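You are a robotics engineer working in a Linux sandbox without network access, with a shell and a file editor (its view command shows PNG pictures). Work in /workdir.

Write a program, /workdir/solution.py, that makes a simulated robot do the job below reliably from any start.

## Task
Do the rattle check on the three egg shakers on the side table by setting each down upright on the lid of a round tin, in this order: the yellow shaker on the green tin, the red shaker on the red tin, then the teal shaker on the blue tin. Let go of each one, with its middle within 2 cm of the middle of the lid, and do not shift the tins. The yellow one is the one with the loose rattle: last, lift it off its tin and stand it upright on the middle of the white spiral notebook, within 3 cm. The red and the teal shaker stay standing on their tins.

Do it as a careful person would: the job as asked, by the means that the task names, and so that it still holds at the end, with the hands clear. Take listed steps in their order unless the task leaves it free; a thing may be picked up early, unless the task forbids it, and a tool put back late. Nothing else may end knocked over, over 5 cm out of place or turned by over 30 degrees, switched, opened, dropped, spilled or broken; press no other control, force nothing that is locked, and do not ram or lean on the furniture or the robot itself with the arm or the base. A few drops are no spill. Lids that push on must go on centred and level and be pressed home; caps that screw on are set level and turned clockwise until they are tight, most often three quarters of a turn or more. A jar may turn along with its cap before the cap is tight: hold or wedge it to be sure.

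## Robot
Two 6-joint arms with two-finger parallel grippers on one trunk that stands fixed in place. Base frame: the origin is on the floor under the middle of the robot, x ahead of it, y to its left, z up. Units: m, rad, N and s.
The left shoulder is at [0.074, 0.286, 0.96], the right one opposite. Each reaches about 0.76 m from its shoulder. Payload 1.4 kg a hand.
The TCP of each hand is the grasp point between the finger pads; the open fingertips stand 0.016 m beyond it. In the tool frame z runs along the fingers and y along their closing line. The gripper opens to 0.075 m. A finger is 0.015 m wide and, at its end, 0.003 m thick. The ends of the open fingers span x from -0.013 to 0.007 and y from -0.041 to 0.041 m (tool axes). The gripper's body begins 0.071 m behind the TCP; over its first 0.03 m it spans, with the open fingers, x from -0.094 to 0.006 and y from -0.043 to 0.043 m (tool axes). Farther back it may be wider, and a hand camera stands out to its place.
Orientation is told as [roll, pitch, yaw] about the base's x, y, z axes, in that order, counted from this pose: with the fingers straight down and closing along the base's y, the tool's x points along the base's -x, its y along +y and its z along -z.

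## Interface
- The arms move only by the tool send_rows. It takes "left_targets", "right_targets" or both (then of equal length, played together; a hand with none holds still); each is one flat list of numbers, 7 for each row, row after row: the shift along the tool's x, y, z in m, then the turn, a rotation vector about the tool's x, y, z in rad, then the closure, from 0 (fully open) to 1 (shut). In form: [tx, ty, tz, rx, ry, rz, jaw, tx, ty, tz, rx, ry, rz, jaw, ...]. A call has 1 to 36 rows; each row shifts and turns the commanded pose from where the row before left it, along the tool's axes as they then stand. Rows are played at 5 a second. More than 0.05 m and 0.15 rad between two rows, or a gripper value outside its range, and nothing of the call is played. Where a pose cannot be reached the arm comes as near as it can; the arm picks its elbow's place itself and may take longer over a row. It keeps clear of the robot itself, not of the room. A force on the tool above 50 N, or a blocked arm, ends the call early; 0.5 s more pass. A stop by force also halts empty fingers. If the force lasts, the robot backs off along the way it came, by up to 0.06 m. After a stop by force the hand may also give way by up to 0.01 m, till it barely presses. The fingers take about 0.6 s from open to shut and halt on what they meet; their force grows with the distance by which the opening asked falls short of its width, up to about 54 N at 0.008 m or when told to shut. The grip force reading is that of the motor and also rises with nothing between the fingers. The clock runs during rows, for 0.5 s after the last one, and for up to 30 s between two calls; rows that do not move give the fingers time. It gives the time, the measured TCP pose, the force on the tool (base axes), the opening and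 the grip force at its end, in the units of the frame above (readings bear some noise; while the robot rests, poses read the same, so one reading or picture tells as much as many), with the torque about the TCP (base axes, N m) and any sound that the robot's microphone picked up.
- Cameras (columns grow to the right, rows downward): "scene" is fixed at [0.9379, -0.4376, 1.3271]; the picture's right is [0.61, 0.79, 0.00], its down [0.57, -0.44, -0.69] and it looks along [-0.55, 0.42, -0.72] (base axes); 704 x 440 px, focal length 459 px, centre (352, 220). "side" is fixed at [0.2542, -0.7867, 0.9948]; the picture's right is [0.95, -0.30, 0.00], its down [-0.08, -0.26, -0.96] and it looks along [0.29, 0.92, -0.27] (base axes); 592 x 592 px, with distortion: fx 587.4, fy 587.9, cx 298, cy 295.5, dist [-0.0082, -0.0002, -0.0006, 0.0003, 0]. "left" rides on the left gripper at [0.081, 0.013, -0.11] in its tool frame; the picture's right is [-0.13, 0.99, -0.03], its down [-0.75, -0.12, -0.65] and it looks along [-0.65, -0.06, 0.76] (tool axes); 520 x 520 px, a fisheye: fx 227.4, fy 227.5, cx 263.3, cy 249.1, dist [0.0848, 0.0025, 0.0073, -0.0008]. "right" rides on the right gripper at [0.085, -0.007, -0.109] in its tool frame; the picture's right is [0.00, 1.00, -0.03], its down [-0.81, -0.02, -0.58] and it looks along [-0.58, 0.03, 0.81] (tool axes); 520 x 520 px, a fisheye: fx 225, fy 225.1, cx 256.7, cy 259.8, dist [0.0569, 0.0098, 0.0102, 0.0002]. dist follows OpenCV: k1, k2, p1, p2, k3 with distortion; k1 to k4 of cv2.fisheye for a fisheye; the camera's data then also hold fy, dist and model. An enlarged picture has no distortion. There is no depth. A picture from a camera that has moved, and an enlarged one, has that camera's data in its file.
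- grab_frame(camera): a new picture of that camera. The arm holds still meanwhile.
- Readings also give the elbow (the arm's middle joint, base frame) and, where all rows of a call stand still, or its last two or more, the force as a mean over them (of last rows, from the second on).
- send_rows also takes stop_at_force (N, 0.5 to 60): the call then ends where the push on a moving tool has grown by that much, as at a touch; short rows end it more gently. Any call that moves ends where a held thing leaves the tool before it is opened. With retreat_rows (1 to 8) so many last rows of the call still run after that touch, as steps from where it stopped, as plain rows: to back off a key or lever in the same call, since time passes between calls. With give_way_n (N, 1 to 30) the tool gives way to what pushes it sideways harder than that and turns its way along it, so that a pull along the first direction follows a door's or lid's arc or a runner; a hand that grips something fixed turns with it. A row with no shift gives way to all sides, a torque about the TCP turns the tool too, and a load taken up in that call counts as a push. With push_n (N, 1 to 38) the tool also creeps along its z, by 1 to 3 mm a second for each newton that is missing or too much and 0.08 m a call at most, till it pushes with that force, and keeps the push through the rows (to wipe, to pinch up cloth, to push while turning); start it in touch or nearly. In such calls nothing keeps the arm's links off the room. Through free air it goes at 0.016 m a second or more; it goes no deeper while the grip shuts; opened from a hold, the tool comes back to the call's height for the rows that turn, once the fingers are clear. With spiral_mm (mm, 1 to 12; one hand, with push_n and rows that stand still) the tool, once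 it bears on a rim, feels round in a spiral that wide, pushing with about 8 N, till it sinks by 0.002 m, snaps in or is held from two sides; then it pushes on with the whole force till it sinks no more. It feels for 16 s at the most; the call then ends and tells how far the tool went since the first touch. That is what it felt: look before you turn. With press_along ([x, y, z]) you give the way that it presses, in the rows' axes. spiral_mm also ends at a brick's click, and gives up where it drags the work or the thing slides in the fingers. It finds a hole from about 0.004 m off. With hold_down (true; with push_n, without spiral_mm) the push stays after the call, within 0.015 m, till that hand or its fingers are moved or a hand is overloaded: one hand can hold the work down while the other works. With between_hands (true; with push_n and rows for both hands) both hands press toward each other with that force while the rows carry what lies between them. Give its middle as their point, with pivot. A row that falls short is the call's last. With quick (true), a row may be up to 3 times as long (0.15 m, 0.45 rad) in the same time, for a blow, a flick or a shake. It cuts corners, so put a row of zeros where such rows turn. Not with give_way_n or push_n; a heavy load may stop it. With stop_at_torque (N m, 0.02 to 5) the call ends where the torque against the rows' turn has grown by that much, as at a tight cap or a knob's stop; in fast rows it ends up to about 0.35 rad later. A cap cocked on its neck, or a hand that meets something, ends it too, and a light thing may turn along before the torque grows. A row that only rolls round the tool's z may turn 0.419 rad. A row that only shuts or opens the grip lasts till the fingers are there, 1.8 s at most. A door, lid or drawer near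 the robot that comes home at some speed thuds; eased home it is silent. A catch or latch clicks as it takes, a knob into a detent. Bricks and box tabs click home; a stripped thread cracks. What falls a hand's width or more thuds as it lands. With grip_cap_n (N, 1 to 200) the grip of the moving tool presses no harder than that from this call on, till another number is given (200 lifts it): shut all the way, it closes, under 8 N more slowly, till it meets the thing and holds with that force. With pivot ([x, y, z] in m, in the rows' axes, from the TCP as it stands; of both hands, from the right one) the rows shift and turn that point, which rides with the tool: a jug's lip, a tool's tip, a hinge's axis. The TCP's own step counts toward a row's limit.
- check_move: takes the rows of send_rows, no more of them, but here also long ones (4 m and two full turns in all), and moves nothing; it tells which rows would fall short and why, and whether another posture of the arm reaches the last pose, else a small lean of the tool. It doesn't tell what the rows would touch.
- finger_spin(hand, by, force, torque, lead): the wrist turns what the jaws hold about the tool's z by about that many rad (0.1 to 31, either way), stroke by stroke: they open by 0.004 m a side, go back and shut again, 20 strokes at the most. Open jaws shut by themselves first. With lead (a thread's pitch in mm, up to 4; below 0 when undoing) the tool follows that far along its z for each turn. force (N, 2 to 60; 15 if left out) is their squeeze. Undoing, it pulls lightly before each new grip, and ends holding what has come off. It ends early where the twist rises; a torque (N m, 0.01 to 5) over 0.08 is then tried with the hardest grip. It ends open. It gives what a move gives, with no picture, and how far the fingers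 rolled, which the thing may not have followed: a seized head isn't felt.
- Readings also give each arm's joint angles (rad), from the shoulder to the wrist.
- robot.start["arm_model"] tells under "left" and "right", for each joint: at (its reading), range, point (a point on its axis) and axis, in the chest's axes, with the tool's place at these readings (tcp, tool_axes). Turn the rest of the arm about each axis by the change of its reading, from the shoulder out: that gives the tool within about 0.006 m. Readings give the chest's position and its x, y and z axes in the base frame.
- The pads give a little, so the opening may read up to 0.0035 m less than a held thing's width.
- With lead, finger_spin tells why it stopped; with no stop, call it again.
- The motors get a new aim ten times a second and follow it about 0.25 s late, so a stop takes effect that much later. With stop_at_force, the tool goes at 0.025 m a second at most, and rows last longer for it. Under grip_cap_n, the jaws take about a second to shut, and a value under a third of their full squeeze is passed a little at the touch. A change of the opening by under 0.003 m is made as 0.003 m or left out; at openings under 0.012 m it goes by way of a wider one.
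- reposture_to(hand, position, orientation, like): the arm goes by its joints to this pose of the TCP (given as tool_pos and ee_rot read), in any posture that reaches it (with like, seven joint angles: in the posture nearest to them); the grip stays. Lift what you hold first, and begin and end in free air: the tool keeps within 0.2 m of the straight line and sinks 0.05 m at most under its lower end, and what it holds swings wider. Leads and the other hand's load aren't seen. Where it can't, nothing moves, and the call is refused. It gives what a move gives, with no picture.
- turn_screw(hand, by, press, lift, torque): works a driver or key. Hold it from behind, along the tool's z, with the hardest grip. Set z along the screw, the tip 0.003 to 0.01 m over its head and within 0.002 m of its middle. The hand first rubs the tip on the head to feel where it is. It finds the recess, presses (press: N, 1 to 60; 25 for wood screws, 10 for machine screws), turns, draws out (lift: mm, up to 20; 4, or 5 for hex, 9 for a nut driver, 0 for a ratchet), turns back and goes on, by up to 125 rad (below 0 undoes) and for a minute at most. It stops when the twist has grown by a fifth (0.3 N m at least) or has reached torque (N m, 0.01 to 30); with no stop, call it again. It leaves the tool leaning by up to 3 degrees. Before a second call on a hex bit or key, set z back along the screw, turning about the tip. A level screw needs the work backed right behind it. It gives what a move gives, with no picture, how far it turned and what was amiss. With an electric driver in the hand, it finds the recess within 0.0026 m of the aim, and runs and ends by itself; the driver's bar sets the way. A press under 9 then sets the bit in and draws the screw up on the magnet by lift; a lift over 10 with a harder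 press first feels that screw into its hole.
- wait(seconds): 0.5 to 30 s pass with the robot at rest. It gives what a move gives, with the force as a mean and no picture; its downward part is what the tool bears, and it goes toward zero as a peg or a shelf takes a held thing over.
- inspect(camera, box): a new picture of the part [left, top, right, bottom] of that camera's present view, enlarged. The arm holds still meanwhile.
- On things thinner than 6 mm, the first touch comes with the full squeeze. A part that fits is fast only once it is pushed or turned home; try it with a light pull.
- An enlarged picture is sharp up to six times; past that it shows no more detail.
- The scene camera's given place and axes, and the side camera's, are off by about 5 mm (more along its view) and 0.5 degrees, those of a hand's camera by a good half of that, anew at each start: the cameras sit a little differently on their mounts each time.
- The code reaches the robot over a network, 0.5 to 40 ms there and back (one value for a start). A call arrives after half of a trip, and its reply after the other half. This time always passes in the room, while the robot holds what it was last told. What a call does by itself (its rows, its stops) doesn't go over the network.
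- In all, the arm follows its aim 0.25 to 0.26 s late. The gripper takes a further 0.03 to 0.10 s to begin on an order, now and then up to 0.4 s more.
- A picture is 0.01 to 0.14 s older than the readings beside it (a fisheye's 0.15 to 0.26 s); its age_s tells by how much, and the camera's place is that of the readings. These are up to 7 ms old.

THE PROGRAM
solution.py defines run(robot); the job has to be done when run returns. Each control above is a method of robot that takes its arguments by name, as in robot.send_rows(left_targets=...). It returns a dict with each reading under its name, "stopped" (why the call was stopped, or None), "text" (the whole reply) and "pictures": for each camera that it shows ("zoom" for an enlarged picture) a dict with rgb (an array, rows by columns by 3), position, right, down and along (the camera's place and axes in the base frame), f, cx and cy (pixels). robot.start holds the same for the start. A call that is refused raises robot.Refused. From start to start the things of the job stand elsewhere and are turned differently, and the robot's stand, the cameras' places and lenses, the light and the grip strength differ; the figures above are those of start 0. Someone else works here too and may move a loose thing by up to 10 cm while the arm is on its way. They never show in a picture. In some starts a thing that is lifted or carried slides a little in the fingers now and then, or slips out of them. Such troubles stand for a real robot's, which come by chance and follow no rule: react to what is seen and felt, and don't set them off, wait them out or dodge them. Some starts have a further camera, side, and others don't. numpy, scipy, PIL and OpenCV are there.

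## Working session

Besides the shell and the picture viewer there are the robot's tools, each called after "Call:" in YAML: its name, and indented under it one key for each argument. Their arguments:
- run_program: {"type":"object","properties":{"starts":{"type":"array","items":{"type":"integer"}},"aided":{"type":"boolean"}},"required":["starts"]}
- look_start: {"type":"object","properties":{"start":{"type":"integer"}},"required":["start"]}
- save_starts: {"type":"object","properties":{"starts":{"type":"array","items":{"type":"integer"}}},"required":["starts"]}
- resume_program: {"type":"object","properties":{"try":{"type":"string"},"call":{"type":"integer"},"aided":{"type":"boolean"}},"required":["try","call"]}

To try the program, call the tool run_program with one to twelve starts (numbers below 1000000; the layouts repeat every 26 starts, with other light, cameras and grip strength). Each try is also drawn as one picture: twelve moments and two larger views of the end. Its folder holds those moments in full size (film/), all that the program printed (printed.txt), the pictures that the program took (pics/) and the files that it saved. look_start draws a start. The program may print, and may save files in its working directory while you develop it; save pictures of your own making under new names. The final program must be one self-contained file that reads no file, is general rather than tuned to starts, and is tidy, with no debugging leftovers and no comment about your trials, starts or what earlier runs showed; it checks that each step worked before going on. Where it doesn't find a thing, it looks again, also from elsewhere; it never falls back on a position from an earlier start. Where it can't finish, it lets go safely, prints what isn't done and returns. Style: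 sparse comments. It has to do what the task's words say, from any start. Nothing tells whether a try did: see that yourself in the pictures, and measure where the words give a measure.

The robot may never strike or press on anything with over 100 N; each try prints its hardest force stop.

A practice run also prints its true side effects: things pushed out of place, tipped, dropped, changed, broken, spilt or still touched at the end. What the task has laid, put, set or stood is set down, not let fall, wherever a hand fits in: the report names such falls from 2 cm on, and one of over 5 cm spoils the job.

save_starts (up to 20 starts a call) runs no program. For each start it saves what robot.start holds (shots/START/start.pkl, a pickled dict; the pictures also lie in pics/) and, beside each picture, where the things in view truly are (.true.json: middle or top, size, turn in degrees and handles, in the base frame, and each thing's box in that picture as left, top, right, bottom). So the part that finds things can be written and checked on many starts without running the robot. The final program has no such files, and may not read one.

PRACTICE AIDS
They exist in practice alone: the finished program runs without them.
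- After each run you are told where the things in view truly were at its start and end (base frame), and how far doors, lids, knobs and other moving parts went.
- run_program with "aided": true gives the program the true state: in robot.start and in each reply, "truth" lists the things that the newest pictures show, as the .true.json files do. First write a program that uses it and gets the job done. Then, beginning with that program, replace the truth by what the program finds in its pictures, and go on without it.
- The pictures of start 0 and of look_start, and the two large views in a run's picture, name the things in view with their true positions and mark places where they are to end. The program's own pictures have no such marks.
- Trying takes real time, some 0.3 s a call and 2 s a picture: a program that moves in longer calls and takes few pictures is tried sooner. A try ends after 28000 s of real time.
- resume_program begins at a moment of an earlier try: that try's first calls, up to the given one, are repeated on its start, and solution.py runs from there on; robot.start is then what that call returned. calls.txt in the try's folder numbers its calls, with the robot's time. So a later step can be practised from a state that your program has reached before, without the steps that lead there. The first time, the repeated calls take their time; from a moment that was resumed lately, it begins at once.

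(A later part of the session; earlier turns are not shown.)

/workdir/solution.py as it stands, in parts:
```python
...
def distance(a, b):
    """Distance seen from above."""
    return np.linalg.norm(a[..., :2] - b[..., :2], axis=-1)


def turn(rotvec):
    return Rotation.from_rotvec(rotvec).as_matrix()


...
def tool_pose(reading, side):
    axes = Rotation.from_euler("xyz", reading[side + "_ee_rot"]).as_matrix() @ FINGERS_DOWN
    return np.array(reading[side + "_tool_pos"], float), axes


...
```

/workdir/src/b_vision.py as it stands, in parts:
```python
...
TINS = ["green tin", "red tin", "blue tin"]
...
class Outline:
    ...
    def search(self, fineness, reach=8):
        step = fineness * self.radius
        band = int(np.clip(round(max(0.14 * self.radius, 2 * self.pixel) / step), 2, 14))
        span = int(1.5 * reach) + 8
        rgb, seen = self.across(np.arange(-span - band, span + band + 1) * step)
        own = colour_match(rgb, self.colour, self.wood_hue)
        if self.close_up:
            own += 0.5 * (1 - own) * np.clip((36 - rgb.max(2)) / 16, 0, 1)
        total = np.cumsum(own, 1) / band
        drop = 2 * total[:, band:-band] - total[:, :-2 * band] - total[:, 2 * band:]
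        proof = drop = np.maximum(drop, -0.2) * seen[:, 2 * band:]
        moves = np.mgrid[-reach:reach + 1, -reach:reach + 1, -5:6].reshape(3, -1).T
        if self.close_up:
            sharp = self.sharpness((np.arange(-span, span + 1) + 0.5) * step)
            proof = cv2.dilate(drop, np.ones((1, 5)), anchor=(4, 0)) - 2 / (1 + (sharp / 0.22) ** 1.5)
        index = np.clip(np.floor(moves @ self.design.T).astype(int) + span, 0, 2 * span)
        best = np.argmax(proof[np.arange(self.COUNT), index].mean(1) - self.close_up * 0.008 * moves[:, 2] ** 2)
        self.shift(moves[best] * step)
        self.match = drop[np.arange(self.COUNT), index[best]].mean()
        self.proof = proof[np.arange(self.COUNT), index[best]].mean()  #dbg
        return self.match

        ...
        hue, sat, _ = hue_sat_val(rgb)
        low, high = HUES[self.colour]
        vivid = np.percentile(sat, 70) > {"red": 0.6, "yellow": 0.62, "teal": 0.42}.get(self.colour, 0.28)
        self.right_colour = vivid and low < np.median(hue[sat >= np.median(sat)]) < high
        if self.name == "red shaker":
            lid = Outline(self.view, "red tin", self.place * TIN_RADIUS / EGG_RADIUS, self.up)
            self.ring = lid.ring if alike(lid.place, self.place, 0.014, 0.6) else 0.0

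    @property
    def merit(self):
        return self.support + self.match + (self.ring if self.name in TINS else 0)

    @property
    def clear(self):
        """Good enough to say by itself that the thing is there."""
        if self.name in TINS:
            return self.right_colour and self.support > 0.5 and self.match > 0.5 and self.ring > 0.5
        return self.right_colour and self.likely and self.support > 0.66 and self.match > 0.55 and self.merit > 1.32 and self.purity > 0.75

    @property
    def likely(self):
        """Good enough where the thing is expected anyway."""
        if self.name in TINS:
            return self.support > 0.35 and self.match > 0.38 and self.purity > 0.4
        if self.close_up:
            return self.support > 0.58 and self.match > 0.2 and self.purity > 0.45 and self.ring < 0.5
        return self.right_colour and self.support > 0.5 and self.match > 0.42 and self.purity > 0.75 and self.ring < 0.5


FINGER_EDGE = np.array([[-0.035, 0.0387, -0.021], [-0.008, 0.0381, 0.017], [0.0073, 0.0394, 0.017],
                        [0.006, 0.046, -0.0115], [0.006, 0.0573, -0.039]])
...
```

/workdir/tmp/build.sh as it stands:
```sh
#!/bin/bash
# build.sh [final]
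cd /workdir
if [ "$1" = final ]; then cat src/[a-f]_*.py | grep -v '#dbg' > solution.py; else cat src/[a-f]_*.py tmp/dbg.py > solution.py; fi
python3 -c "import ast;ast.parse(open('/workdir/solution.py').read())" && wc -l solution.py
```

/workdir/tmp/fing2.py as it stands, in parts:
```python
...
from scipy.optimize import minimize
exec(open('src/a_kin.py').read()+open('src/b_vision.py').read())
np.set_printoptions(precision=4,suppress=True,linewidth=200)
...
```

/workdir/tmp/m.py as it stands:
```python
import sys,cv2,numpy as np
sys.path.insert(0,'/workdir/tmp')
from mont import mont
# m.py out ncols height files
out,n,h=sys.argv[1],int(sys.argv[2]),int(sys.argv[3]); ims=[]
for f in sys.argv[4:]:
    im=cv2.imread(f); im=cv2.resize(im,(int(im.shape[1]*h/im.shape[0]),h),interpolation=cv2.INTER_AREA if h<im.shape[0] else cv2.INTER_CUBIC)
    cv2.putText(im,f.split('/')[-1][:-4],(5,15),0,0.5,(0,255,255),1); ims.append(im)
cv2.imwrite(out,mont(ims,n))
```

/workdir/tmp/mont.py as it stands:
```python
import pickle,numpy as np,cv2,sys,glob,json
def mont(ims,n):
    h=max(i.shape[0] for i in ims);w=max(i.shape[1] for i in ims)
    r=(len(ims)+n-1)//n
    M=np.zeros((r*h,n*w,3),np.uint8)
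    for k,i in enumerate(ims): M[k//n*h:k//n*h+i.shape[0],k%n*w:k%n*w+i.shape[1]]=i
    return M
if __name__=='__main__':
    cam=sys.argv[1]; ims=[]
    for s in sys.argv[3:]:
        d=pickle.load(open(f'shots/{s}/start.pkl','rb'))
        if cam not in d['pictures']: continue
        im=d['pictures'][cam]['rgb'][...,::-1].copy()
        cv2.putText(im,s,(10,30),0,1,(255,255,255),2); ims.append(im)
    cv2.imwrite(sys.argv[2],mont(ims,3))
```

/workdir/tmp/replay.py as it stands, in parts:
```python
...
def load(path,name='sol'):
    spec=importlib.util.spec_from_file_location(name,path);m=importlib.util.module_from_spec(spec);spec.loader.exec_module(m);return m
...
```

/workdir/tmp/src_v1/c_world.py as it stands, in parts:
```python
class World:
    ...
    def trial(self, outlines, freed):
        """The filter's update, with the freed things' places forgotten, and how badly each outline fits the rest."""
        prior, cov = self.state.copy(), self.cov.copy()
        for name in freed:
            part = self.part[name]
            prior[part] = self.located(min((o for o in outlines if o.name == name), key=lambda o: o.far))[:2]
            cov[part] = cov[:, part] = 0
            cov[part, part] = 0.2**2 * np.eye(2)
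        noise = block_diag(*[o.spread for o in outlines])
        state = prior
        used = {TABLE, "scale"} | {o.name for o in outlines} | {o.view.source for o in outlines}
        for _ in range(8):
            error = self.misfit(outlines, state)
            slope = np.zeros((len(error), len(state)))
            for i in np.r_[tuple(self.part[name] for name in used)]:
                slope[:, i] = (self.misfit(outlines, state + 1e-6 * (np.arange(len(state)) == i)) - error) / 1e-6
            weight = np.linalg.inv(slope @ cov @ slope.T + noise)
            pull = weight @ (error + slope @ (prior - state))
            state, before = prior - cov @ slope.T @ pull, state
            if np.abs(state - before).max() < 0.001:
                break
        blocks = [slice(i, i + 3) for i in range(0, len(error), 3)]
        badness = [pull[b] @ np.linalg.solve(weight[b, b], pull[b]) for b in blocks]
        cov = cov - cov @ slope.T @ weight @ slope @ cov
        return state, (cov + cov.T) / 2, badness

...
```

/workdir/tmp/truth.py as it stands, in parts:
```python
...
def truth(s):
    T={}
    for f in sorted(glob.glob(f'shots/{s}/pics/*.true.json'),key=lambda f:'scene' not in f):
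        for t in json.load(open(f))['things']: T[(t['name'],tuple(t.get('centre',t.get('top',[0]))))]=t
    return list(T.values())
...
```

```bash
cd /workdir && python3 - <<'E'
p='src/b_vision.py';s=open(p).read()
a=s.index("    @property\n    def clear");b=s.index("FINGER_EDGE =")
s=s[:a]+'''    @property
    def clear(self):
        """Good enough to say by itself that the thing is there."""
        if self.name in TINS:
            return self.right_colour and self.support > 0.5 and self.match > 0.5 and self.ring > 0.5
        good = self.merit > 1.15 if self.close_up else self.merit > 1.32 and self.support > 0.66
        return good and self.likely and self.right_colour and self.match > 0.55 and self.purity > 0.75

    @property
    def likely(self):
        """Good enough where the thing is expected anyway."""
        if self.name in TINS:
            return self.support > 0.35 and self.match > 0.38 and self.purity > 0.4
        if self.close_up:
            return self.ring < 0.5 and self.support + self.match / 2 > 0.58
        return self.ring < 0.5 and self.right_colour and self.support > 0.5 and self.match > 0.42 and self.purity > 0.75


'''+s[b:]
s=s.replace("        self.proof = proof[np.arange(self.COUNT), index[best]].mean()  #dbg\n","")
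open(p,'w').write(s)
p='src/c_world.py';s=open(p).read()
s=s.replace("noise = block_diag(*[o.spread for o in outlines])","noise = block_diag(*[o.spread * (1 if o.clear or o.close_up else 4) for o in outlines])")
open(p,'w').write(s)
E
tmp/build.sh
cat > tmp/chk.py <<'E'
"""Summary of aided runs from the recorded truth."""
import sys,glob,re,pickle,numpy as np,collections
for d in sorted(sum([glob.glob('/workdir/runs/'+a+'*') for a in sys.argv[1:]],[]),key=lambda d:(d[:17],int(d.split('start')[1]))):
    t=open(d+'/notes.txt').read()
    held=[l for l in t.split('\n') if 'est-true' in l]
    tilt=[int(re.search(r' tilt (\d+)',l)[1]) for l in held]
    sb=collections.Counter(l[:70] for l in t.split('\n') if 'SETBACK' in l or '!!' in l)
    print(d[14:],re.search(r'END.*',t)[0][4:],'done',t.count('DONE'),'maxtilt',max(tilt or [0]),dict(sb))
E
```

```text
1347 solution.py
```

Call:
run_program:
  starts: [8,10,11,12,13,14,15,16,17,18,19,20]
  aided: true

```text
start 8: the program ran to its end; ended at 129 s after 113 calls; force stops 0; side effects: none; picture: runs/009_start8/film.png
truly, at the start (base frame, m): egg shaker middle [0.464, -0.104, 0.587], turned -68.0 degrees; flux tin middle [0.564, 0.021, 0.571], turned -150.0 degrees; egg shaker middle [0.559, -0.145, 0.587], turned 169.0 degrees; tip cleaner tin middle [0.665, -0.046, 0.571], turned -160.0 degrees; egg shaker middle [0.53, 0.159, 0.587], turned -118.0 degrees; fader grease tin middle [0.688, 0.085, 0.571], turned -15.0 degrees; spiral notebook middle [0.385, 0.052, 0.566], turned -43.0 degrees; booth microphone plug middle [0.689, -0.222, 0.585], turned -34.0 degrees; booth microphone plug latch middle [0.695, -0.213, 0.578], turned to -0.0 degrees (shut 0.0, open 11.0)
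truly, at the end (base frame, m): egg shaker middle [0.386, 0.044, 0.599], turned -52.0 degrees; flux tin middle [0.564, 0.021, 0.571], turned -150.0 degrees; egg shaker middle [0.663, -0.044, 0.608], turned 180.0 degrees; tip cleaner tin middle [0.665, -0.046, 0.571], turned -160.0 degrees; egg shaker middle [0.684, 0.083, 0.608], turned -108.0 degrees; fader grease tin middle [0.688, 0.085, 0.571], turned -15.0 degrees; spiral notebook middle [0.385, 0.052, 0.566], turned -43.0 degrees; booth microphone plug middle [0.689, -0.222, 0.585], turned -34.0 degrees; booth microphone plug latch middle [0.695, -0.213, 0.578], turned to -0.0 degrees (shut 0.0, open 11.0)
truly, parts that move: booth microphone plug latch turns from 0 (shut) to 11 (open) degrees: -0 at the start, -0 to -0 on the way, -0 at the end

start 10: the program ran to its end; ended at 128 s after 132 calls; force stops 0; side effects: none; picture: runs/009_start10/film.png
truly, at the start (base frame, m): egg shaker middle [0.509, -0.133, 0.622], turned -113.0 degrees; flux tin middle [0.616, -0.065, 0.604], turned -156.0 degrees; egg shaker middle [0.604, -0.308, 0.622], turned -100.0 degrees; tip cleaner tin middle [0.678, -0.144, 0.604], turned 11.0 degrees; egg shaker middle [0.564, 0.111, 0.622], turned -42.0 degrees; fader grease tin middle [0.697, -0.014, 0.604], turned 85.0 degrees; spiral notebook middle [0.427, -0.005, 0.599], turned -44.0 degrees
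truly, at the end (base frame, m): egg shaker middle [0.433, -0.009, 0.634], turned -95.0 degrees; flux tin middle [0.618, -0.064, 0.604], turned -156.0 degrees; egg shaker middle [0.676, -0.144, 0.644], turned -102.0 degrees; tip cleaner tin middle [0.681, -0.143, 0.604], turned 11.0 degrees; egg shaker middle [0.686, -0.01, 0.644], turned -57.0 degrees; fader grease tin middle [0.698, -0.013, 0.604], turned 85.0 degrees; spiral notebook middle [0.427, -0.005, 0.599], turned -44.0 degrees
truly, parts that move: booth microphone plug latch turns from 0 (shut) to 11 (open) degrees: -0 at the start, -0 to -0 on the way, -0 at the end

start 11: the program ran to its end; ended at 64 s after 52 calls; force stops 0; side effects: shaker yellow tipped; egg shaker was let fall 2 cm into its place; picture: runs/009_start11/film.png
truly, at the start (base frame, m): egg shaker middle [0.493, -0.092, 0.642], turned -46.0 degrees; flux tin middle [0.557, 0.008, 0.624], turned -61.0 degrees; egg shaker middle [0.561, -0.165, 0.642], turned -33.0 degrees; tip cleaner tin middle [0.679, -0.098, 0.624], turned -26.0 degrees; egg shaker middle [0.542, 0.202, 0.642], turned -44.0 degrees; fader grease tin middle [0.645, 0.105, 0.624], turned -29.0 degrees; spiral notebook middle [0.397, 0.068, 0.619], turned -42.0 degrees; booth microphone plug middle [0.702, -0.229, 0.64], turned -13.0 degrees
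truly, at the end (base frame, m): egg shaker middle [0.508, 0.03, 0.645], turned 165.0 degrees; flux tin middle [0.557, 0.008, 0.624], turned -61.0 degrees; egg shaker middle [0.561, -0.165, 0.642], turned -33.0 degrees; tip cleaner tin middle [0.679, -0.098, 0.624], turned -26.0 degrees; egg shaker middle [0.542, 0.202, 0.642], turned -44.0 degrees; fader grease tin middle [0.645, 0.105, 0.624], turned -29.0 degrees; spiral notebook middle [0.397, 0.068, 0.619], turned -42.0 degrees; booth microphone plug latch middle [0.705, -0.217, 0.631], turned to -0.0 degrees (shut 0.0, open 11.0); booth microphone plug middle [0.702, -0.229, 0.64], turned -13.0 degrees; earbud case middle [0.866, -0.112, 0.62], turned -44.0 degrees; booth microphone cable middle [0.907, -0.364, 0.793]
truly, parts that move: booth microphone plug latch turns from 0 (shut) to 11 (open) degrees: -0 at the start, -0 to -0 on the way, -0 at the end
Stopped: the yellow shaker is not to be seen
Not done: the yellow shaker on the green tin
Not done: the red shaker on the red tin
Not done: the teal shaker on the blue tin
Not done: the yellow shaker on the notebook

start 12: the program ran to its end; ended at 113 s after 105 calls; force stops 0; side effects: none; picture: runs/009_start12/film.png
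truly, at the start (base frame, m): egg shaker middle [0.461, -0.094, 0.653], turned -77.0 degrees; flux tin middle [0.545, 0.001, 0.635], turned -62.0 degrees; egg shaker middle [0.6, -0.204, 0.653], turned 103.0 degrees; tip cleaner tin middle [0.686, 0.017, 0.635], turned -151.0 degrees; egg shaker middle [0.563, 0.195, 0.653], turned 95.0 degrees; fader grease tin middle [0.658, 0.091, 0.635], turned -35.0 degrees; spiral notebook middle [0.391, 0.089, 0.63], turned -51.0 degrees
truly, at the end (base frame, m): egg shaker middle [0.551, 0.005, 0.677], turned -69.0 degrees; flux tin middle [0.545, 0.001, 0.635], turned -62.0 degrees; egg shaker middle [0.692, 0.029, 0.677], turned 123.0 degrees; tip cleaner tin middle [0.686, 0.017, 0.635], turned -151.0 degrees; egg shaker middle [0.563, 0.195, 0.653], turned 95.0 degrees; fader grease tin middle [0.658, 0.091, 0.635], turned -35.0 degrees; spiral notebook middle [0.391, 0.089, 0.63], turned -51.0 degrees; earbud case middle [0.855, -0.154, 0.63], turned -51.0 degrees; booth microphone plug latch middle [0.669, -0.378, 0.646], turned to -0.0 degrees (shut 0.0, open 11.0); booth microphone plug middle [0.664, -0.385, 0.633], turned -27.0 degrees
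truly, parts that move: booth microphone plug latch turns from 0 (shut) to 11 (open) degrees: -0 at the start, -0 to -0 on the way, -0 at the end
Stopped: the red shaker is not to be seen
Not done: the red shaker on the red tin
Not done: the teal shaker on the blue tin
Not done: the yellow shaker on the notebook

start 13: the program ran to its end; ended at 119 s after 106 calls; force stops 0; side effects: none; picture: runs/009_start13/film.png
truly, at the start (base frame, m): egg shaker middle [0.446, -0.101, 0.668], turned -38.0 degrees; flux tin middle [0.504, -0.032, 0.65], turned -41.0 degrees; egg shaker middle [0.604, -0.192, 0.668], turned -86.0 degrees; tip cleaner tin middle [0.65, -0.049, 0.65], turned -95.0 degrees; egg shaker middle [0.537, 0.18, 0.668], turned -48.0 degrees; fader grease tin middle [0.612, 0.072, 0.65], turned 74.0 degrees; spiral notebook middle [0.387, 0.074, 0.644], turned -40.0 degrees
truly, at the end (base frame, m): egg shaker middle [0.392, 0.069, 0.681], turned -10.0 degrees; flux tin middle [0.504, -0.032, 0.65], turned -41.0 degrees; egg shaker middle [0.652, -0.048, 0.691], turned -81.0 degrees; tip cleaner tin middle [0.65, -0.049, 0.65], turned -95.0 degrees; egg shaker middle [0.612, 0.073, 0.691], turned -53.0 degrees; fader grease tin middle [0.612, 0.072, 0.65], turned 74.0 degrees; spiral notebook middle [0.387, 0.074, 0.644], turned -40.0 degrees
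truly, parts that move: booth microphone plug latch turns from 0 (shut) to 11 (open) degrees: -0 at the start, -0 to -0 on the way, -0 at the end

start 14: the program ran to its end; ended at 125 s after 119 calls; force stops 0; side effects: none; picture: runs/009_start14/film.png
truly, at the start (base frame, m): egg shaker middle [0.487, -0.036, 0.598], turned 180.0 degrees; flux tin middle [0.565, 0.031, 0.581], turned -163.0 degrees; egg shaker middle [0.654, -0.177, 0.598], turned -179.0 degrees; tip cleaner tin middle [0.621, -0.081, 0.581], turned -99.0 degrees; egg shaker middle [0.501, 0.173, 0.598], turned -141.0 degrees; fader grease tin middle [0.687, 0.086, 0.581], turned -148.0 degrees; spiral notebook middle [0.402, 0.056, 0.576], turned -43.0 degrees; booth microphone plug middle [0.726, -0.209, 0.597], turned -5.0 degrees; phone charger middle [0.339, 0.432, 0.451], turned -39.0 degrees
truly, at the end (base frame, m): egg shaker middle [0.41, 0.052, 0.61], turned 175.0 degrees; flux tin middle [0.565, 0.031, 0.581], turned -163.0 degrees; egg shaker middle [0.619, -0.08, 0.619], turned -163.0 degrees; tip cleaner tin middle [0.621, -0.081, 0.581], turned -99.0 degrees; egg shaker middle [0.683, 0.086, 0.619], turned -163.0 degrees; fader grease tin middle [0.687, 0.086, 0.581], turned -148.0 degrees; spiral notebook middle [0.402, 0.056, 0.576], turned -43.0 degrees; booth microphone plug middle [0.726, -0.209, 0.597], turned -5.0 degrees
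truly, parts that move: booth microphone plug latch turns from 0 (shut) to 11 (open) degrees: -0 at the start, -0 to -0 on the way, -0 at the end

start 15: the program ran to its end; ended at 119 s after 108 calls; force stops 0; side effects: none; picture: runs/009_start15/film.png
truly, at the start (base frame, m): egg shaker middle [0.571, -0.168, 0.648], turned 173.0 degrees; flux tin middle [0.65, -0.093, 0.63], turned -174.0 degrees; egg shaker middle [0.675, -0.302, 0.648], turned -13.0 degrees; tip cleaner tin middle [0.724, -0.204, 0.63], turned -85.0 degrees; egg shaker middle [0.597, 0.135, 0.648], turned -44.0 degrees; fader grease tin middle [0.71, 0.014, 0.63], turned 18.0 degrees; spiral notebook middle [0.466, 0.027, 0.625], turned -44.0 degrees
truly, at the end (base frame, m): egg shaker middle [0.469, 0.028, 0.661], turned -163.0 degrees; flux tin middle [0.65, -0.093, 0.63], turned -174.0 degrees; egg shaker middle [0.719, -0.199, 0.672], turned -1.0 degrees; tip cleaner tin middle [0.724, -0.204, 0.63], turned -85.0 degrees; egg shaker middle [0.704, 0.016, 0.672], turned -70.0 degrees; fader grease tin middle [0.71, 0.014, 0.63], turned 18.0 degrees; spiral notebook middle [0.466, 0.027, 0.625], turned -44.0 degrees
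truly, parts that move: booth microphone plug latch turns from 0 (shut) to 11 (open) degrees: -0 at the start, -0 to -0 on the way, -0 at the end

start 16: the program ran to its end; ended at 120 s after 103 calls; force stops 0; side effects: none; picture: runs/009_start16/film.png
truly, at the start (base frame, m): egg shaker middle [0.477, -0.1, 0.57], turned 58.0 degrees; flux tin middle [0.534, -0.022, 0.554], turned 97.0 degrees; egg shaker middle [0.581, -0.206, 0.57], turned -64.0 degrees; tip cleaner tin middle [0.661, -0.09, 0.554], turned -174.0 degrees; egg shaker middle [0.496, 0.157, 0.57], turned 59.0 degrees; fader grease tin middle [0.641, 0.074, 0.554], turned -148.0 degrees; spiral notebook middle [0.369, 0.065, 0.549], turned -42.0 degrees; booth microphone plug middle [0.691, -0.216, 0.568], turned -41.0 degrees; booth microphone plug latch middle [0.697, -0.208, 0.56], turned to -0.0 degrees (shut 0.0, open 11.0)
truly, at the end (base frame, m): egg shaker middle [0.377, 0.067, 0.581], turned 83.0 degrees; flux tin middle [0.534, -0.022, 0.554], turned 97.0 degrees; egg shaker middle [0.659, -0.089, 0.59], turned -54.0 degrees; tip cleaner tin middle [0.661, -0.09, 0.554], turned -174.0 degrees; egg shaker middle [0.637, 0.076, 0.59], turned 38.0 degrees; fader grease tin middle [0.641, 0.074, 0.554], turned -148.0 degrees; spiral notebook middle [0.369, 0.065, 0.549], turned -42.0 degrees; booth microphone plug middle [0.691, -0.216, 0.568], turned -41.0 degrees; booth microphone plug latch middle [0.697, -0.208, 0.56], turned to -0.0 degrees (shut 0.0, open 11.0); phone charger middle [0.339, 0.426, 0.429], turned -42.0 degrees
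truly, parts that move: booth microphone plug latch turns from 0 (shut) to 11 (open) degrees: -0 at the start, -0 to -0 on the way, -0 at the end

start 17: the program ran to its end; ended at 120 s after 111 calls; force stops 0; side effects: none; picture: runs/009_start17/film.png
truly, at the start (base frame, m): egg shaker middle [0.49, -0.058, 0.585], turned -29.0 degrees; flux tin middle [0.54, 0.0, 0.569], turned 122.0 degrees; egg shaker middle [0.583, -0.09, 0.585], turned -114.0 degrees; tip cleaner tin middle [0.681, -0.04, 0.569], turned -157.0 degrees; egg shaker middle [0.512, 0.195, 0.585], turned -88.0 degrees; fader grease tin middle [0.65, 0.069, 0.569], turned -68.0 degrees; spiral notebook middle [0.389, 0.088, 0.564], turned -37.0 degrees
truly, at the end (base frame, m): egg shaker middle [0.386, 0.082, 0.596], turned -30.0 degrees; flux tin middle [0.54, -0.001, 0.569], turned 122.0 degrees; egg shaker middle [0.674, -0.046, 0.606], turned -72.0 degrees; tip cleaner tin middle [0.681, -0.04, 0.569], turned -157.0 degrees; egg shaker middle [0.653, 0.068, 0.606], turned -95.0 degrees; fader grease tin middle [0.65, 0.069, 0.569], turned -68.0 degrees; spiral notebook middle [0.389, 0.088, 0.564], turned -37.0 degrees
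truly, parts that move: booth microphone plug latch turns from 0 (shut) to 11 (open) degrees: -0 at the start, -0 to -0 on the way, -0 at the end

start 18: the program ran to its end; ended at 129 s after 119 calls; force stops 0; side effects: none; picture: runs/009_start18/film.png
truly, at the start (base frame, m): egg shaker middle [0.078, 0.545, 0.562], turned 9.0 degrees; flux tin middle [0.13, 0.636, 0.546], turned 168.0 degrees; egg shaker middle [0.18, 0.483, 0.562], turned 29.0 degrees; tip cleaner tin middle [0.272, 0.52, 0.546], turned 5.0 degrees; egg shaker middle [0.131, 0.775, 0.562], turned 48.0 degrees; fader grease tin middle [0.262, 0.694, 0.546], turned 100.0 degrees; spiral notebook middle [0.009, 0.692, 0.541], turned -41.0 degrees; earbud case middle [0.422, 0.538, 0.542], turned -44.0 degrees
truly, at the end (base frame, m): egg shaker middle [0.009, 0.693, 0.573], turned 73.0 degrees; flux tin middle [0.13, 0.636, 0.546], turned 168.0 degrees; egg shaker middle [0.271, 0.52, 0.582], turned -23.0 degrees; tip cleaner tin middle [0.272, 0.52, 0.546], turned 5.0 degrees; egg shaker middle [0.264, 0.696, 0.582], turned 44.0 degrees; fader grease tin middle [0.262, 0.694, 0.546], turned 100.0 degrees; spiral notebook middle [0.009, 0.692, 0.541], turned -41.0 degrees; phone charger middle [-0.017, 1.056, 0.422], turned -44.0 degrees
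truly, parts that move: booth microphone plug latch turns from 0 (shut) to 11 (open) degrees: -0 at the start, -0 to -0 on the way, -0 at the end

start 19: the program ran to its end; ended at 135 s after 120 calls; force stops 0; side effects: none; picture: runs/009_start19/film.png
truly, at the start (base frame, m): egg shaker middle [0.505, -0.076, 0.638], turned -177.0 degrees; flux tin middle [0.555, 0.1, 0.62], turned 115.0 degrees; egg shaker middle [0.67, -0.111, 0.638], turned -106.0 degrees; tip cleaner tin middle [0.681, 0.03, 0.62], turned -88.0 degrees; egg shaker middle [0.524, 0.235, 0.638], turned 8.0 degrees; fader grease tin middle [0.664, 0.172, 0.62], turned 120.0 degrees; spiral notebook middle [0.374, 0.135, 0.615], turned -43.0 degrees
truly, at the end (base frame, m): egg shaker middle [0.379, 0.135, 0.65], turned -166.0 degrees; flux tin middle [0.555, 0.1, 0.62], turned 115.0 degrees; egg shaker middle [0.676, 0.021, 0.661], turned -91.0 degrees; tip cleaner tin middle [0.681, 0.03, 0.62], turned -88.0 degrees; egg shaker middle [0.659, 0.171, 0.661], turned 54.0 degrees; fader grease tin middle [0.664, 0.171, 0.62], turned 121.0 degrees; spiral notebook middle [0.374, 0.135, 0.615], turned -43.0 degrees; booth microphone plug middle [0.729, -0.2, 0.636], turned -65.0 degrees; booth microphone plug latch middle [0.74, -0.195, 0.628], turned to -0.0 degrees (shut 0.0, open 11.0)
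truly, parts that move: booth microphone plug latch turns from 0 (shut) to 11 (open) degrees: -0 at the start, -0 to -0 on the way, -0 at the end

start 20: the program ran to its end; ended at 110 s after 106 calls; force stops 0; side effects: none; picture: runs/009_start20/film.png
truly, at the start (base frame, m): egg shaker middle [0.455, -0.178, 0.576], turned -64.0 degrees; flux tin middle [0.532, -0.129, 0.56], turned -57.0 degrees; egg shaker middle [0.538, -0.262, 0.576], turned -39.0 degrees; tip cleaner tin middle [0.633, -0.194, 0.56], turned -46.0 degrees; egg shaker middle [0.54, 0.067, 0.576], turned -49.0 degrees; fader grease tin middle [0.629, -0.028, 0.56], turned -43.0 degrees; spiral notebook middle [0.404, -0.034, 0.555], turned -49.0 degrees; booth microphone plug middle [0.679, -0.361, 0.575], turned -26.0 degrees; phone charger middle [0.413, 0.325, 0.434], turned -49.0 degrees
truly, at the end (base frame, m): egg shaker middle [0.41, -0.036, 0.587], turned -40.0 degrees; flux tin middle [0.532, -0.128, 0.56], turned -57.0 degrees; egg shaker middle [0.634, -0.194, 0.597], turned -34.0 degrees; tip cleaner tin middle [0.633, -0.194, 0.56], turned -46.0 degrees; egg shaker middle [0.627, -0.029, 0.597], turned -70.0 degrees; fader grease tin middle [0.629, -0.028, 0.56], turned -43.0 degrees; spiral notebook middle [0.404, -0.034, 0.555], turned -49.0 degrees; booth microphone plug middle [0.679, -0.361, 0.575], turned -26.0 degrees; phone charger middle [0.413, 0.325, 0.434], turned -49.0 degrees
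truly, parts that move: booth microphone plug latch turns from 0 (shut) to 11 (open) degrees: -0 at the start, -0 to -0 on the way, -0 at the end
```

```bash
cd /workdir && python3 tmp/chk.py 009; grep -B8 -A8 -m1 '!!\|SETBACK' runs/009_start11/notes.txt | cut -c1-230; grep -B22 -m1 "all " <(tail -n +5 runs/009_start12/notes.txt) | cut -c1-200
```

```text
009_start8 time 129.4 calls 113 cpu 22 done 4 maxtilt 6 {}
009_start10 time 128.3 calls 132 cpu 18 done 4 maxtilt 6 {'SETBACK the red shaker is no longer where it was': 1}
009_start11 time 64.5 calls 52 cpu 14 done 0 maxtilt 2 {}
009_start12 time 113.0 calls 105 cpu 18 done 1 maxtilt 10 {'SETBACK the yellow shaker is no longer where it was': 1}
009_start13 time 119.2 calls 106 cpu 17 done 4 maxtilt 3 {'SETBACK the yellow shaker is no longer where it was': 1}
009_start14 time 125.1 calls 119 cpu 16 done 4 maxtilt 2 {}
009_start15 time 118.9 calls 108 cpu 17 done 4 maxtilt 8 {}
009_start16 time 119.5 calls 103 cpu 16 done 4 maxtilt 1 {}
009_start17 time 120.4 calls 111 cpu 16 done 4 maxtilt 5 {'SETBACK the red shaker is no longer where it was': 1}
009_start18 time 128.7 calls 119 cpu 20 done 4 maxtilt 2 {}
009_start19 time 135.1 calls 120 cpu 22 done 4 maxtilt 6 {"   !! cut short None ['right hand out of reach, approached as far as t": 1, 'SETBACK the hand met something': 1}
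009_start20 time 109.6 calls 106 cpu 14 done 4 maxtilt 3 {}
   misfit right blue tin 39 False False
  [2 t4.4] look rs,ys,ts,rt,gt z132 arm [-1.8  0.8 -8.5  1.3 -2.4 -2.2] dh-1.8 sc 1.066 1.080 | egg [0.461, -0.094, 0.653] tilt 0 up 0.0
   take lack [55.9  3.  87.6] deg [0.6 0.5 0.9]
   misfit right yellow shaker 1814 True False
  [4 t6.1] look bt?,rs,ys,ts,rt?,gt z100 arm [-1.1  0.6 -9.2  1.3 -2.9 -2.5] dh-0.4 sc 1.062 1.075 | egg [0.507, -0.133, 0.653] tilt 0 up 0.0
SETBACK the yellow shaker is no longer where it was
  [7 t8.3] all rs,bt?,ts,ys,rt,gt,nn z136 arm [-1.5  1.  -9.   1.4 -2.6 -2.3] dh0.1 sc 1.061 1.076 | egg [0.507, -0.133, 0.653] tilt 0 up 0.0
```

```bash
cd /workdir && sed -n 12,36p runs/009_start11/notes.txt | cut -c1-200; echo; grep -n "PLAN red" runs/009_start12/notes.txt;  awk '/PLAN red/{f=1} f' runs/009_start12/notes.txt | sed -n 12,44p | cut -c1-200; echo; grep -B8 -A6 '!!' runs/009_start19/notes.txt | cut -c1-260
```

```text
  [9 t12.8] look ys,gt z37 arm [10.4  6.3  2.  -1.7  4.8 -5. ] dh2.6 sc 1.018 1.039 | egg [0.493, -0.092, 0.642] tilt 0 up -0.5
   take lack [4.3 0.2 8.7] deg [ 0.1 -0.3  0.2]
  [11 t14.1] look ys,gt? z28 arm [10.4  6.7  1.3 -1.5  4.8 -5. ] dh2.6 sc 1.018 1.039 | egg [0.493, -0.092, 0.642] tilt 0 up -0.5
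   take lack [0.8 0.1 0.9] deg [ 0.3 -0.3  0.2]
   misfit left red tin 124 False False
   held 0.68 0.31 [ 1.4  0.4 -1.3] 0.0449
  [13 t17.9] look gt z29 arm [10.4  6.3  1.5 -1.5  4.8 -5. ] dh2.6 sc 1.018 1.039 | egg [0.493, -0.092, 0.642] tilt 0 up -0.5 est-true [-6.7 -4.1  2.9] esttilt 1
   route 1.9 [array([ 0.487, -0.098,  0.075]), array([0.552, 0.001, 0.075]), array([0.552, 0.001, 0.069])]
   held 0.7 0.47 [ 1.9  0.3 -1.9] 0.0449
  [15 t21.1] look rs,gt,bt z61 arm [13.9  0.6  2.3 -1.1  4.4 -4.5] dh1.6 sc 1.020 1.042 | egg [0.548, 0.003, 0.677] tilt 2 up 34.5 est-true [-10.5  -0.9  -0.7] esttilt 1
   lower lack [ 13.    1.  -10.1] deg [-0.6 -0.7  0.7]
   held 0.65 0.48 [ 1.3  0.  -1. ] 0.0449
  [17 t22.8] look rs,bt,gt z70 arm [12.7  0.3  2.  -1.1  4.1 -4.5] dh1.7 sc 1.019 1.042 | egg [0.566, 0.0, 0.684] tilt 0 up 41.5 est-true [-9.5 -2.6  0.7] esttilt 1
   lower lack [ -6.8   6.3 -18.3] deg [0.8 1.  0.2]
   held 0.67 0.45 [ 1.8  0.2 -1.7] 0.0449
  [19 t24.4] look rs,gt,bt z58 arm [12.2  0.4  2.3 -1.1  4.  -4.4] dh1.8 sc 1.019 1.042 | egg [0.558, 0.007, 0.673] tilt 1 up 30.5 est-true [-9.1 -2.8 -0. ] esttilt 0
   lower lack [ 1.1 -0.6 -6.8] deg [0.1 0.2 0.1]
   feel gap 6.8 asked 7.8 sunk 2.1
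   held 0.7 0.45 [ 1.7  0.2 -1.8] 0.0449
  [21 t26.1] look rs?,gt,bt z56 arm [11.8  0.4  2.3 -1.1  4.  -4.4] dh1.7 sc 1.019 1.042 | egg [0.559, 0.007, 0.671] tilt 1 up 28.5 est-true [-9.3 -2.5  0.6] esttilt 0
  [23 t27.9] look rs?,rt,bt z57 arm [11.1  0.7  2.1 -1.1  4.8 -4.5] dh1.8 sc 1.017 1.044 | egg [0.508, 0.03, 0.645] tilt 127 up 2.5
  [25 t30.6] look rs,rt,bt z135 arm [12.7  0.6  3.3 -1.1  5.  -4.7] dh1.5 sc 1.018 1.045 | egg [0.508, 0.03, 0.645] tilt 127 up 2.5
  [28 t30.6] all rs,ts,bt,rt,gt,nn z135 arm [12.1  0.8  3.5 -1.   5.2 -4.7] dh1.2 sc 1.016 1.044 | egg [0.508, 0.03, 0.645] tilt 127 up 2.5
   route 0.2 [array([0.553, 0.004, 0.135]), array([0.55 , 0.004, 0.18 ]), array([0.55 , 0.004, 0.18 ])]
  [32 t33.5] all rs,ts,bt,rt,gt,nn z188 arm [14.   0.9  2.  -1.1  5.3 -4.9] dh0.9 sc 1.017 1.044 | egg [0.508, 0.03, 0.645] tilt 127 up 2.5

43:PLAN red shaker Goal(support='red tin', spot=None, axis=array([0., 0., 1.])) right cost 5.6 tilt 50 place tilt 56 [-1.3  0.   5.6]
   misfit right red tin 33 False False
  [40 t42.5] look gt?,ys,rs,ts z45 arm [ -7.3   0.9 -12.    1.2  -2.2  -2.6] dh-0.6 sc 1.055 1.075 | egg [0.6, -0.204, 0.653] tilt 0 up 0.0
   take lack [9.8 1.7 8. ] deg [0.4 0.3 0.3]
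  [42 t43.9] look ts,gt?,rs,ys,bt?,rt? z33 arm [ -6.9  -0.8 -13.    1.3  -3.   -2.4] dh-0.4 sc 1.054 1.072 | egg [0.6, -0.204, 0.653] tilt 0 up 0.0
   take lack [-0.4  1.8  2.3] deg [0.2 0.9 0.5]
  [44 t45.1] look ts?,ys,gt?,rs,bt?,rt? z34 arm [ -7.   -2.7 -13.    1.4  -3.2  -2.3] dh-0.3 sc 1.053 1.070 | egg [0.6, -0.204, 0.653] tilt 0 up 0.0
   take lack [ 2.5  1.7 -0.5] deg [0.1 1.5 0.5]
  [46 t46.4] look ts?,rs,ys,gt?,bt?,rt? z29 arm [ -6.7  -3.8 -13.2   1.3  -3.1  -2.4] dh-0.2 sc 1.052 1.069 | egg [0.6, -0.204, 0.653] tilt 0 up 0.0
   take lack [-2.3  1.7 -1.4] deg [0.2 1.1 0.4]
  [48 t47.7] look ts,rs,ys,gt?,bt?,rt? z29 arm [ -6.3  -4.1 -13.3   1.3  -3.1  -2.4] dh-0.1 sc 1.052 1.068 | egg [0.6, -0.204, 0.653] tilt 0 up 0.0
   take lack [-2.3 -0.3 -1.3] deg [0.2 1.1 0.3]
   held 0.61 0.53 [-3.3 -0.2  3.9] 0.0463
  [50 t51.5] look ts?,ys,gt?,bt?,rt? z29 arm [ -6.2  -4.8 -13.8   1.3  -3.1  -2.4] dh-0.0 sc 1.051 1.066 | egg [0.599, -0.204, 0.653] tilt 0 up 0.0 est-true [ 0.5 -4.9 -0.5] esttilt 0
   route 1.9 [array([ 0.594, -0.21 ,  0.075]), array([0.671, 0.01 , 0.075]), array([0.671, 0.01 , 0.07 ])]
   misfit right red tin 72 False False
   held 0.61 0.55 [-3.8 -0.1  4.5] 0.0463
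  [52 t56.2] look bt? z74 arm [  0.7  -7.4 -26.5   0.8  -2.5  -2.8] dh-0.1 sc 1.053 1.067 | egg [0.675, 0.017, 0.692] tilt 8 up 39.0 est-true [ -9.8 -16.8   5.4] esttilt 8
   misfit right red tin 63 False False
   misfit right blue tin 61 False False
  [54 t56.2] all rt?,ts z74 arm [  1.   -7.6 -26.6   0.9  -2.5  -2.7] dh-0.3 sc 1.053 1.067 | egg [0.675, 0.017, 0.692] tilt 8 up 39.0 est-true [ -9.9 -17.2   5.2] esttilt 8
   lower lack [  8.2  11.5 -20.5] deg [ 0.3 -0.5  0.1]
   held 0.62 0.42 [-3.7 -0.1  4.3] 0.0463
  [56 t58.6] look rt?,bt? z59 arm [  9.1  -4.9 -29.2   1.9  -2.6  -1.4] dh1.2 sc 1.051 1.063 | egg [0.68, 0.028, 0.679] tilt 8 up 26.0 est-true [-18.7 -19.6   5.4] esttilt 9
   lower lack [11.9  2.3 -6.2] deg [-0.3 -0.1  1.2]
   held 0.54 0.34 [-2.8 -0.7  2.7] 0.0463
  [58 t59.9] look rt?,bt? z59 arm [ 10.6  -2.7 -30.7   2.   -2.5  -1.5] dh1.7 sc 1.050 1.062 | egg [0.681, 0.029, 0.678] tilt 8 up 25.0 est-true [-21.9 -22.2   6.4] esttilt 9
   lower lack [14.3  3.5 -5.9] deg [-0.2 -0.   1.4]
   held 0.62 0.39 [-3.5 -0.1  4.2] 0.0463
  [60 t61.2] look rt?,bt? z58 arm [ 11.2  -1.3 -31.5   1.9  -2.5  -1.6] dh1.8 sc 1.050 1.062 | egg [0.681, 0.029, 0.678] tilt 8 up 25.0 est-true [-21.9 -21.2   6.3] esttilt 9
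   lower lack [14.5  2.1 -5.6] deg [-0.2 -0.   1.2]
   held 0.61 0.42 [-3.5 -0.   4.2] 0.0463
  [62 t62.5] look rt?,bt? z58 arm [ 11.1  -0.4 -30.8   1.8  -2.5  -1.6] dh1.7 sc 1.050 1.062 | egg [0.683, 0.028, 0.678] tilt 9 up 25.0 est-true [-21.8 -20.6   5.3] esttilt 10
   lower lack [12.1  1.8 -4.6] deg [-0.7  0.6  0.9]

   misfit right blue tin 39 False False
   held 0.71 0.57 [0.9 0.3 5.5] 0.0448
  [56 t62.8] look ys? z61 arm [ 18.9   1.7 -10.2  -0.3   2.2   1.2] dh1.8 sc 1.022 1.032 | egg [0.667, 0.036, 0.663] tilt 6 up 25.0 est-true [-5.1 -0.2  5.3] esttilt 5
   lower lack [ 9.9 -2.4 -5.5] deg [ 0.3 -0.6  0.9]
   misfit right blue tin 83 False False
   held 0.74 0.56 [0.7 0.3 5.7] 0.0448
  [58 t64.2] look ys?,rt? z56 arm [16.  -3.  -9.1 -0.5  2.6  2.4] dh2.5 sc 1.021 1.031 | egg [0.673, 0.02, 0.661] tilt 5 up 23.0 est-true [-5.6  4.7  2.5] esttilt 4
   lower lack [ 4.3  7.6 -0.1] deg [-0.  -2.2  1.3]
   !! cut short None ['right hand out of reach, approached as far as the arm can: row 1 (row 1: the arm is stretched; short by 0.004 m and 0.0 rad)'] [-0.0028 -0.0073 -0.012 ]
SETBACK the hand met something
   misfit side red shaker 64 True False
  [64 t69.0] all ys,ts?,rs,bt,rt,gt?,nn z137 arm [19.4  3.2  0.8 -1.8  4.   0.6] dh1.4 sc 1.025 1.035 | egg [0.676, 0.021, 0.661] tilt 0 up 23.0
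DONE ('red shaker', 'red tin', 0.02)
PLAN teal shaker Goal(support='blue tin', spot=None, axis=array([0., 0., 1.])) left cost 1.7 tilt 48 place tilt 48 [-3.7  0.   0.6]
  park right [ 0.3916 -0.1598  0.9199]
```

```bash
cd /workdir && ls runs/009_start11/pics/*.png | head -20 | tr '\n' ' '; python3 tmp/m.py tmp/a.png 4 400 $(ls runs/009_start11/pics/*_{right,left}.png | sort | sed -n 7,14p)
```

```text
runs/009_start11/pics/000_left.png runs/009_start11/pics/000_right.png runs/009_start11/pics/000_scene.png runs/009_start11/pics/000_side.png runs/009_start11/pics/004_left.png runs/009_start11/pics/006_left.png runs/009_start11/pics/008_left.png runs/009_start11/pics/011_left.png runs/009_start11/pics/013_left.png runs/009_start11/pics/016_left.png runs/009_start11/pics/018_left.png runs/009_start11/pics/020_left.png runs/009_start11/pics/023_left.png runs/009_start11/pics/025_left.png runs/009_start11/pics/027_left.png runs/009_start11/pics/030_left.png runs/009_start11/pics/031_zoom.png runs/009_start11/pics/032_zoom.png runs/009_start11/pics/033_left.png runs/009_start11/pics/035_zoom.png 
```

View /workdir/tmp/a.png

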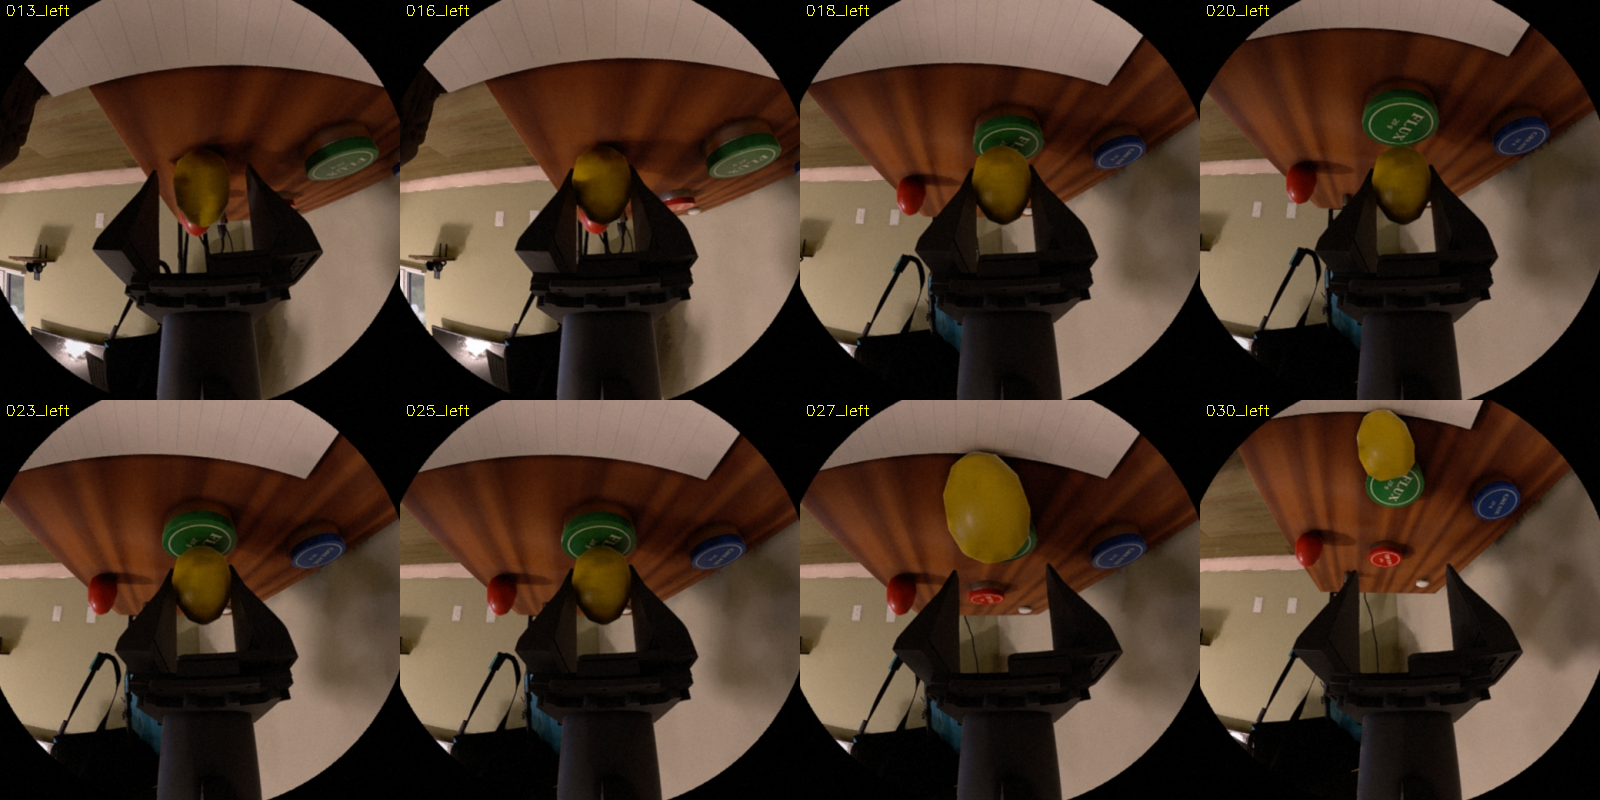

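```bash
cd /workdir && cat > tmp/lag.py <<'E'
import sys,glob,pickle,numpy as np
sys.path.insert(0,'/workdir/tmp')
from replay import load
S=load('/workdir/solution.py');np.set_printoptions(precision=1,suppress=True,linewidth=220)
rows=[]
for d in sorted(sum([glob.glob('runs/'+a+'*') for a in sys.argv[1:]],[])):
    start,calls=pickle.load(open(d+'/rec.pkl','rb'))
    aim={s:S.tool_pose(start,s) for s in('left','right')}
    for i,(n,kw,r) in enumerate(calls):
        if n!='send_rows': continue
        s='left' if 'left_targets' in kw else 'right';p,R=aim[s];p0=p
        for row in np.reshape(kw[s+'_targets'],(-1,7)): p=p+R@row[:3];R=R@S.turn(row[3:6])
        aim[s]=p,R;read=S.tool_pose(r,s)
        if 'as far' in r['text']: break
        gap=None
        if i+1<len(calls) and calls[i+1][2].get('truth') and row[6]==1:
            T=[t for t in calls[i+1][2]['truth'] if 'size' in t];e=[t for t in T if t['name']=='egg shaker']
            e=min(e,key=lambda t:np.linalg.norm(t['centre']-read[0]))
            sup=[t for t in T if (t['name'].endswith(' tin') or 'notebook' in t['name']) and S.distance(np.array(t['centre']),np.array(e['centre']))<0.03]
            if sup: gap=(e['centre'][2]-e['size'][2]/2-sup[0]['foot_top_z'][1])*1000
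        rows.append((d,i+1,s,(p-p0)*1000,(read[0]-p)*1000,np.array(r[s+'_wrist_force']),row[6],gap))
pickle.dump(rows,open('tmp/lag.pkl','wb'))
free=np.array([[r[4][2],r[5][2]] for r in rows if r[3][2]<-3 and (r[6]==0 or (r[7] or 0)>2.5)])
print('free, moving down: lag',np.percentile(free[:,0],[0,5,50,95,99,100]),'force',np.percentile(free[:,1],[0,5,50,95,99,100]))
for k,r in enumerate(rows[:-1]):
    if r[6]==1 and rows[k+1][6]==0 and r[7] is not None: print(r[0][5:],r[1],r[2][0],'lag',r[4],'F',r[5],'gap %.1f'%r[7])
E
python3 tmp/lag.py 009
```

```text
free, moving down: lag [-9.   0.8  3.7  7.2  9.5 11.7] force [-4.5  0.   2.7  4.1  5.5  6.2]
009_start10 18 r lag [ 2.4 -0.2  6.9] F [-7.7 -3.6  2.5] gap -0.5
009_start10 57 r lag [3.5 3.3 8.3] F [ 1.8  1.2 -0.3] gap -0.5
009_start10 93 r lag [ 3.3  4.2 10.2] F [-1.9 -0.3  2.3] gap 0.5
009_start10 127 r lag [2.  0.7 8.8] F [-3.  -2.1  6.6] gap 0.5
009_start11 20 l lag [-2.5 -1.   3.8] F [-3.   0.9  2.2] gap 5.5
009_start12 25 r lag [ 1.5 -0.4  8. ] F [-4.3 -3.7  3.6] gap 1.0
009_start12 77 r lag [ 4.5  3.9 11.4] F [-2.  -0.6  2.1] gap 1.0
009_start13 25 r lag [-0.8 -2.7  5. ] F [-4.8 -2.6  4. ] gap 1.0
009_start13 50 r lag [ 0.5 -2.8  5.9] F [-7.4 -3.8  2.8] gap 1.0
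009_start13 77 l lag [0.5 1.7 6.4] F [-7.5  2.9  3. ] gap 1.0
009_start13 101 r lag [ 0.7 -1.7  4.4] F [-2.2 -3.1  2. ] gap 0.0
009_start14 24 l lag [ 1.6 -1.9  8.6] F [-3.1  1.7  3.8] gap -0.5
009_start14 60 r lag [-0.3  3.8  1.1] F [ 2.5  1.5 -1.3] gap -0.5
009_start14 87 l lag [ 1.  -2.2  5.7] F [-7.3  3.2  3.8] gap -0.5
009_start14 114 l lag [0.2 2.  4. ] F [-2.   1.4  4.5] gap 0.5
009_start15 20 r lag [-0.2 -1.3  5.6] F [-4.7 -2.4  0.9] gap 0.0
009_start15 47 r lag [1.2 0.7 8.7] F [-8.1 -0.3  4.5] gap 0.0
009_start15 74 l lag [2.7 0.6 5.9] F [-3.   0.7  3.3] gap 1.0
009_start15 103 r lag [-0.2 -0.8  6.3] F [-2.3 -3.4  3.9] gap 0.0
009_start16 18 r lag [2.6 0.8 7.2] F [-4.7 -2.1  3.8] gap 0.0
009_start16 42 r lag [4.6 1.2 8.5] F [-6.4 -3.   3.4] gap 0.0
009_start16 70 l lag [3.1 1.1 6.7] F [-9.   4.4  4.3] gap 0.0
009_start16 98 r lag [2.3 3.3 7.8] F [-2.3 -2.2  5.5] gap -0.0
009_start17 18 r lag [ 0.2 -1.4  5.7] F [-2.9 -2.5  2.5] gap 0.0
009_start17 49 r lag [0.5 1.9 4.4] F [-7.4 -3.1  3.9] gap 1.0
009_start17 76 l lag [4.2 0.7 8.3] F [-6.7  2.5  4.3] gap 1.0
009_start17 106 l lag [0.1 2.7 4.1] F [-0.6  3.   7.5] gap -1.0
009_start18 26 l lag [-1.4  2.   6.6] F [-0.6 -2.2  5.8] gap 1.0
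009_start18 54 l lag [-1.4  2.   4.8] F [-1.8 -1.2  5.4] gap 1.0
009_start18 84 l lag [-0.7  1.7  5.4] F [-1.  -2.   4.1] gap 1.0
009_start18 114 l lag [-2.6  2.8  5. ] F [0.1 0.1 3.1] gap -0.0
009_start19 23 l lag [ 1.3 -0.8  7. ] F [-3.3  1.2  3.3] gap 1.0
009_start19 57 r lag [-4.  -2.5 -7. ] F [-1.2  0.2 -0.2] gap 1.0
009_start20 18 r lag [ 0.9 -0.5  4.9] F [-3.8 -2.2  3.5] gap 0.5
009_start20 41 r lag [ 1.3 -1.3  6.1] F [-6.1 -1.4  3.8] gap 0.5
009_start20 72 r lag [0.3 2.3 5.8] F [-7.8 -3.1  4.1] gap 0.5
009_start20 101 r lag [3.6 1.5 4.8] F [-1.5 -0.8  4.2] gap -0.5
009_start8 26 l lag [1.3 1.2 6.7] F [-5.   3.4  4.8] gap -0.5
009_start8 52 r lag [0.6 1.  4.6] F [-12.3  -4.5   8. ] gap 0.5
009_start8 80 l lag [3.1 1.7 6.2] F [-6.7  3.6  2.6] gap 0.5
009_start8 108 l lag [ 0.  -0.1  3.8] F [-1.   0.4  4.2] gap 0.5
```

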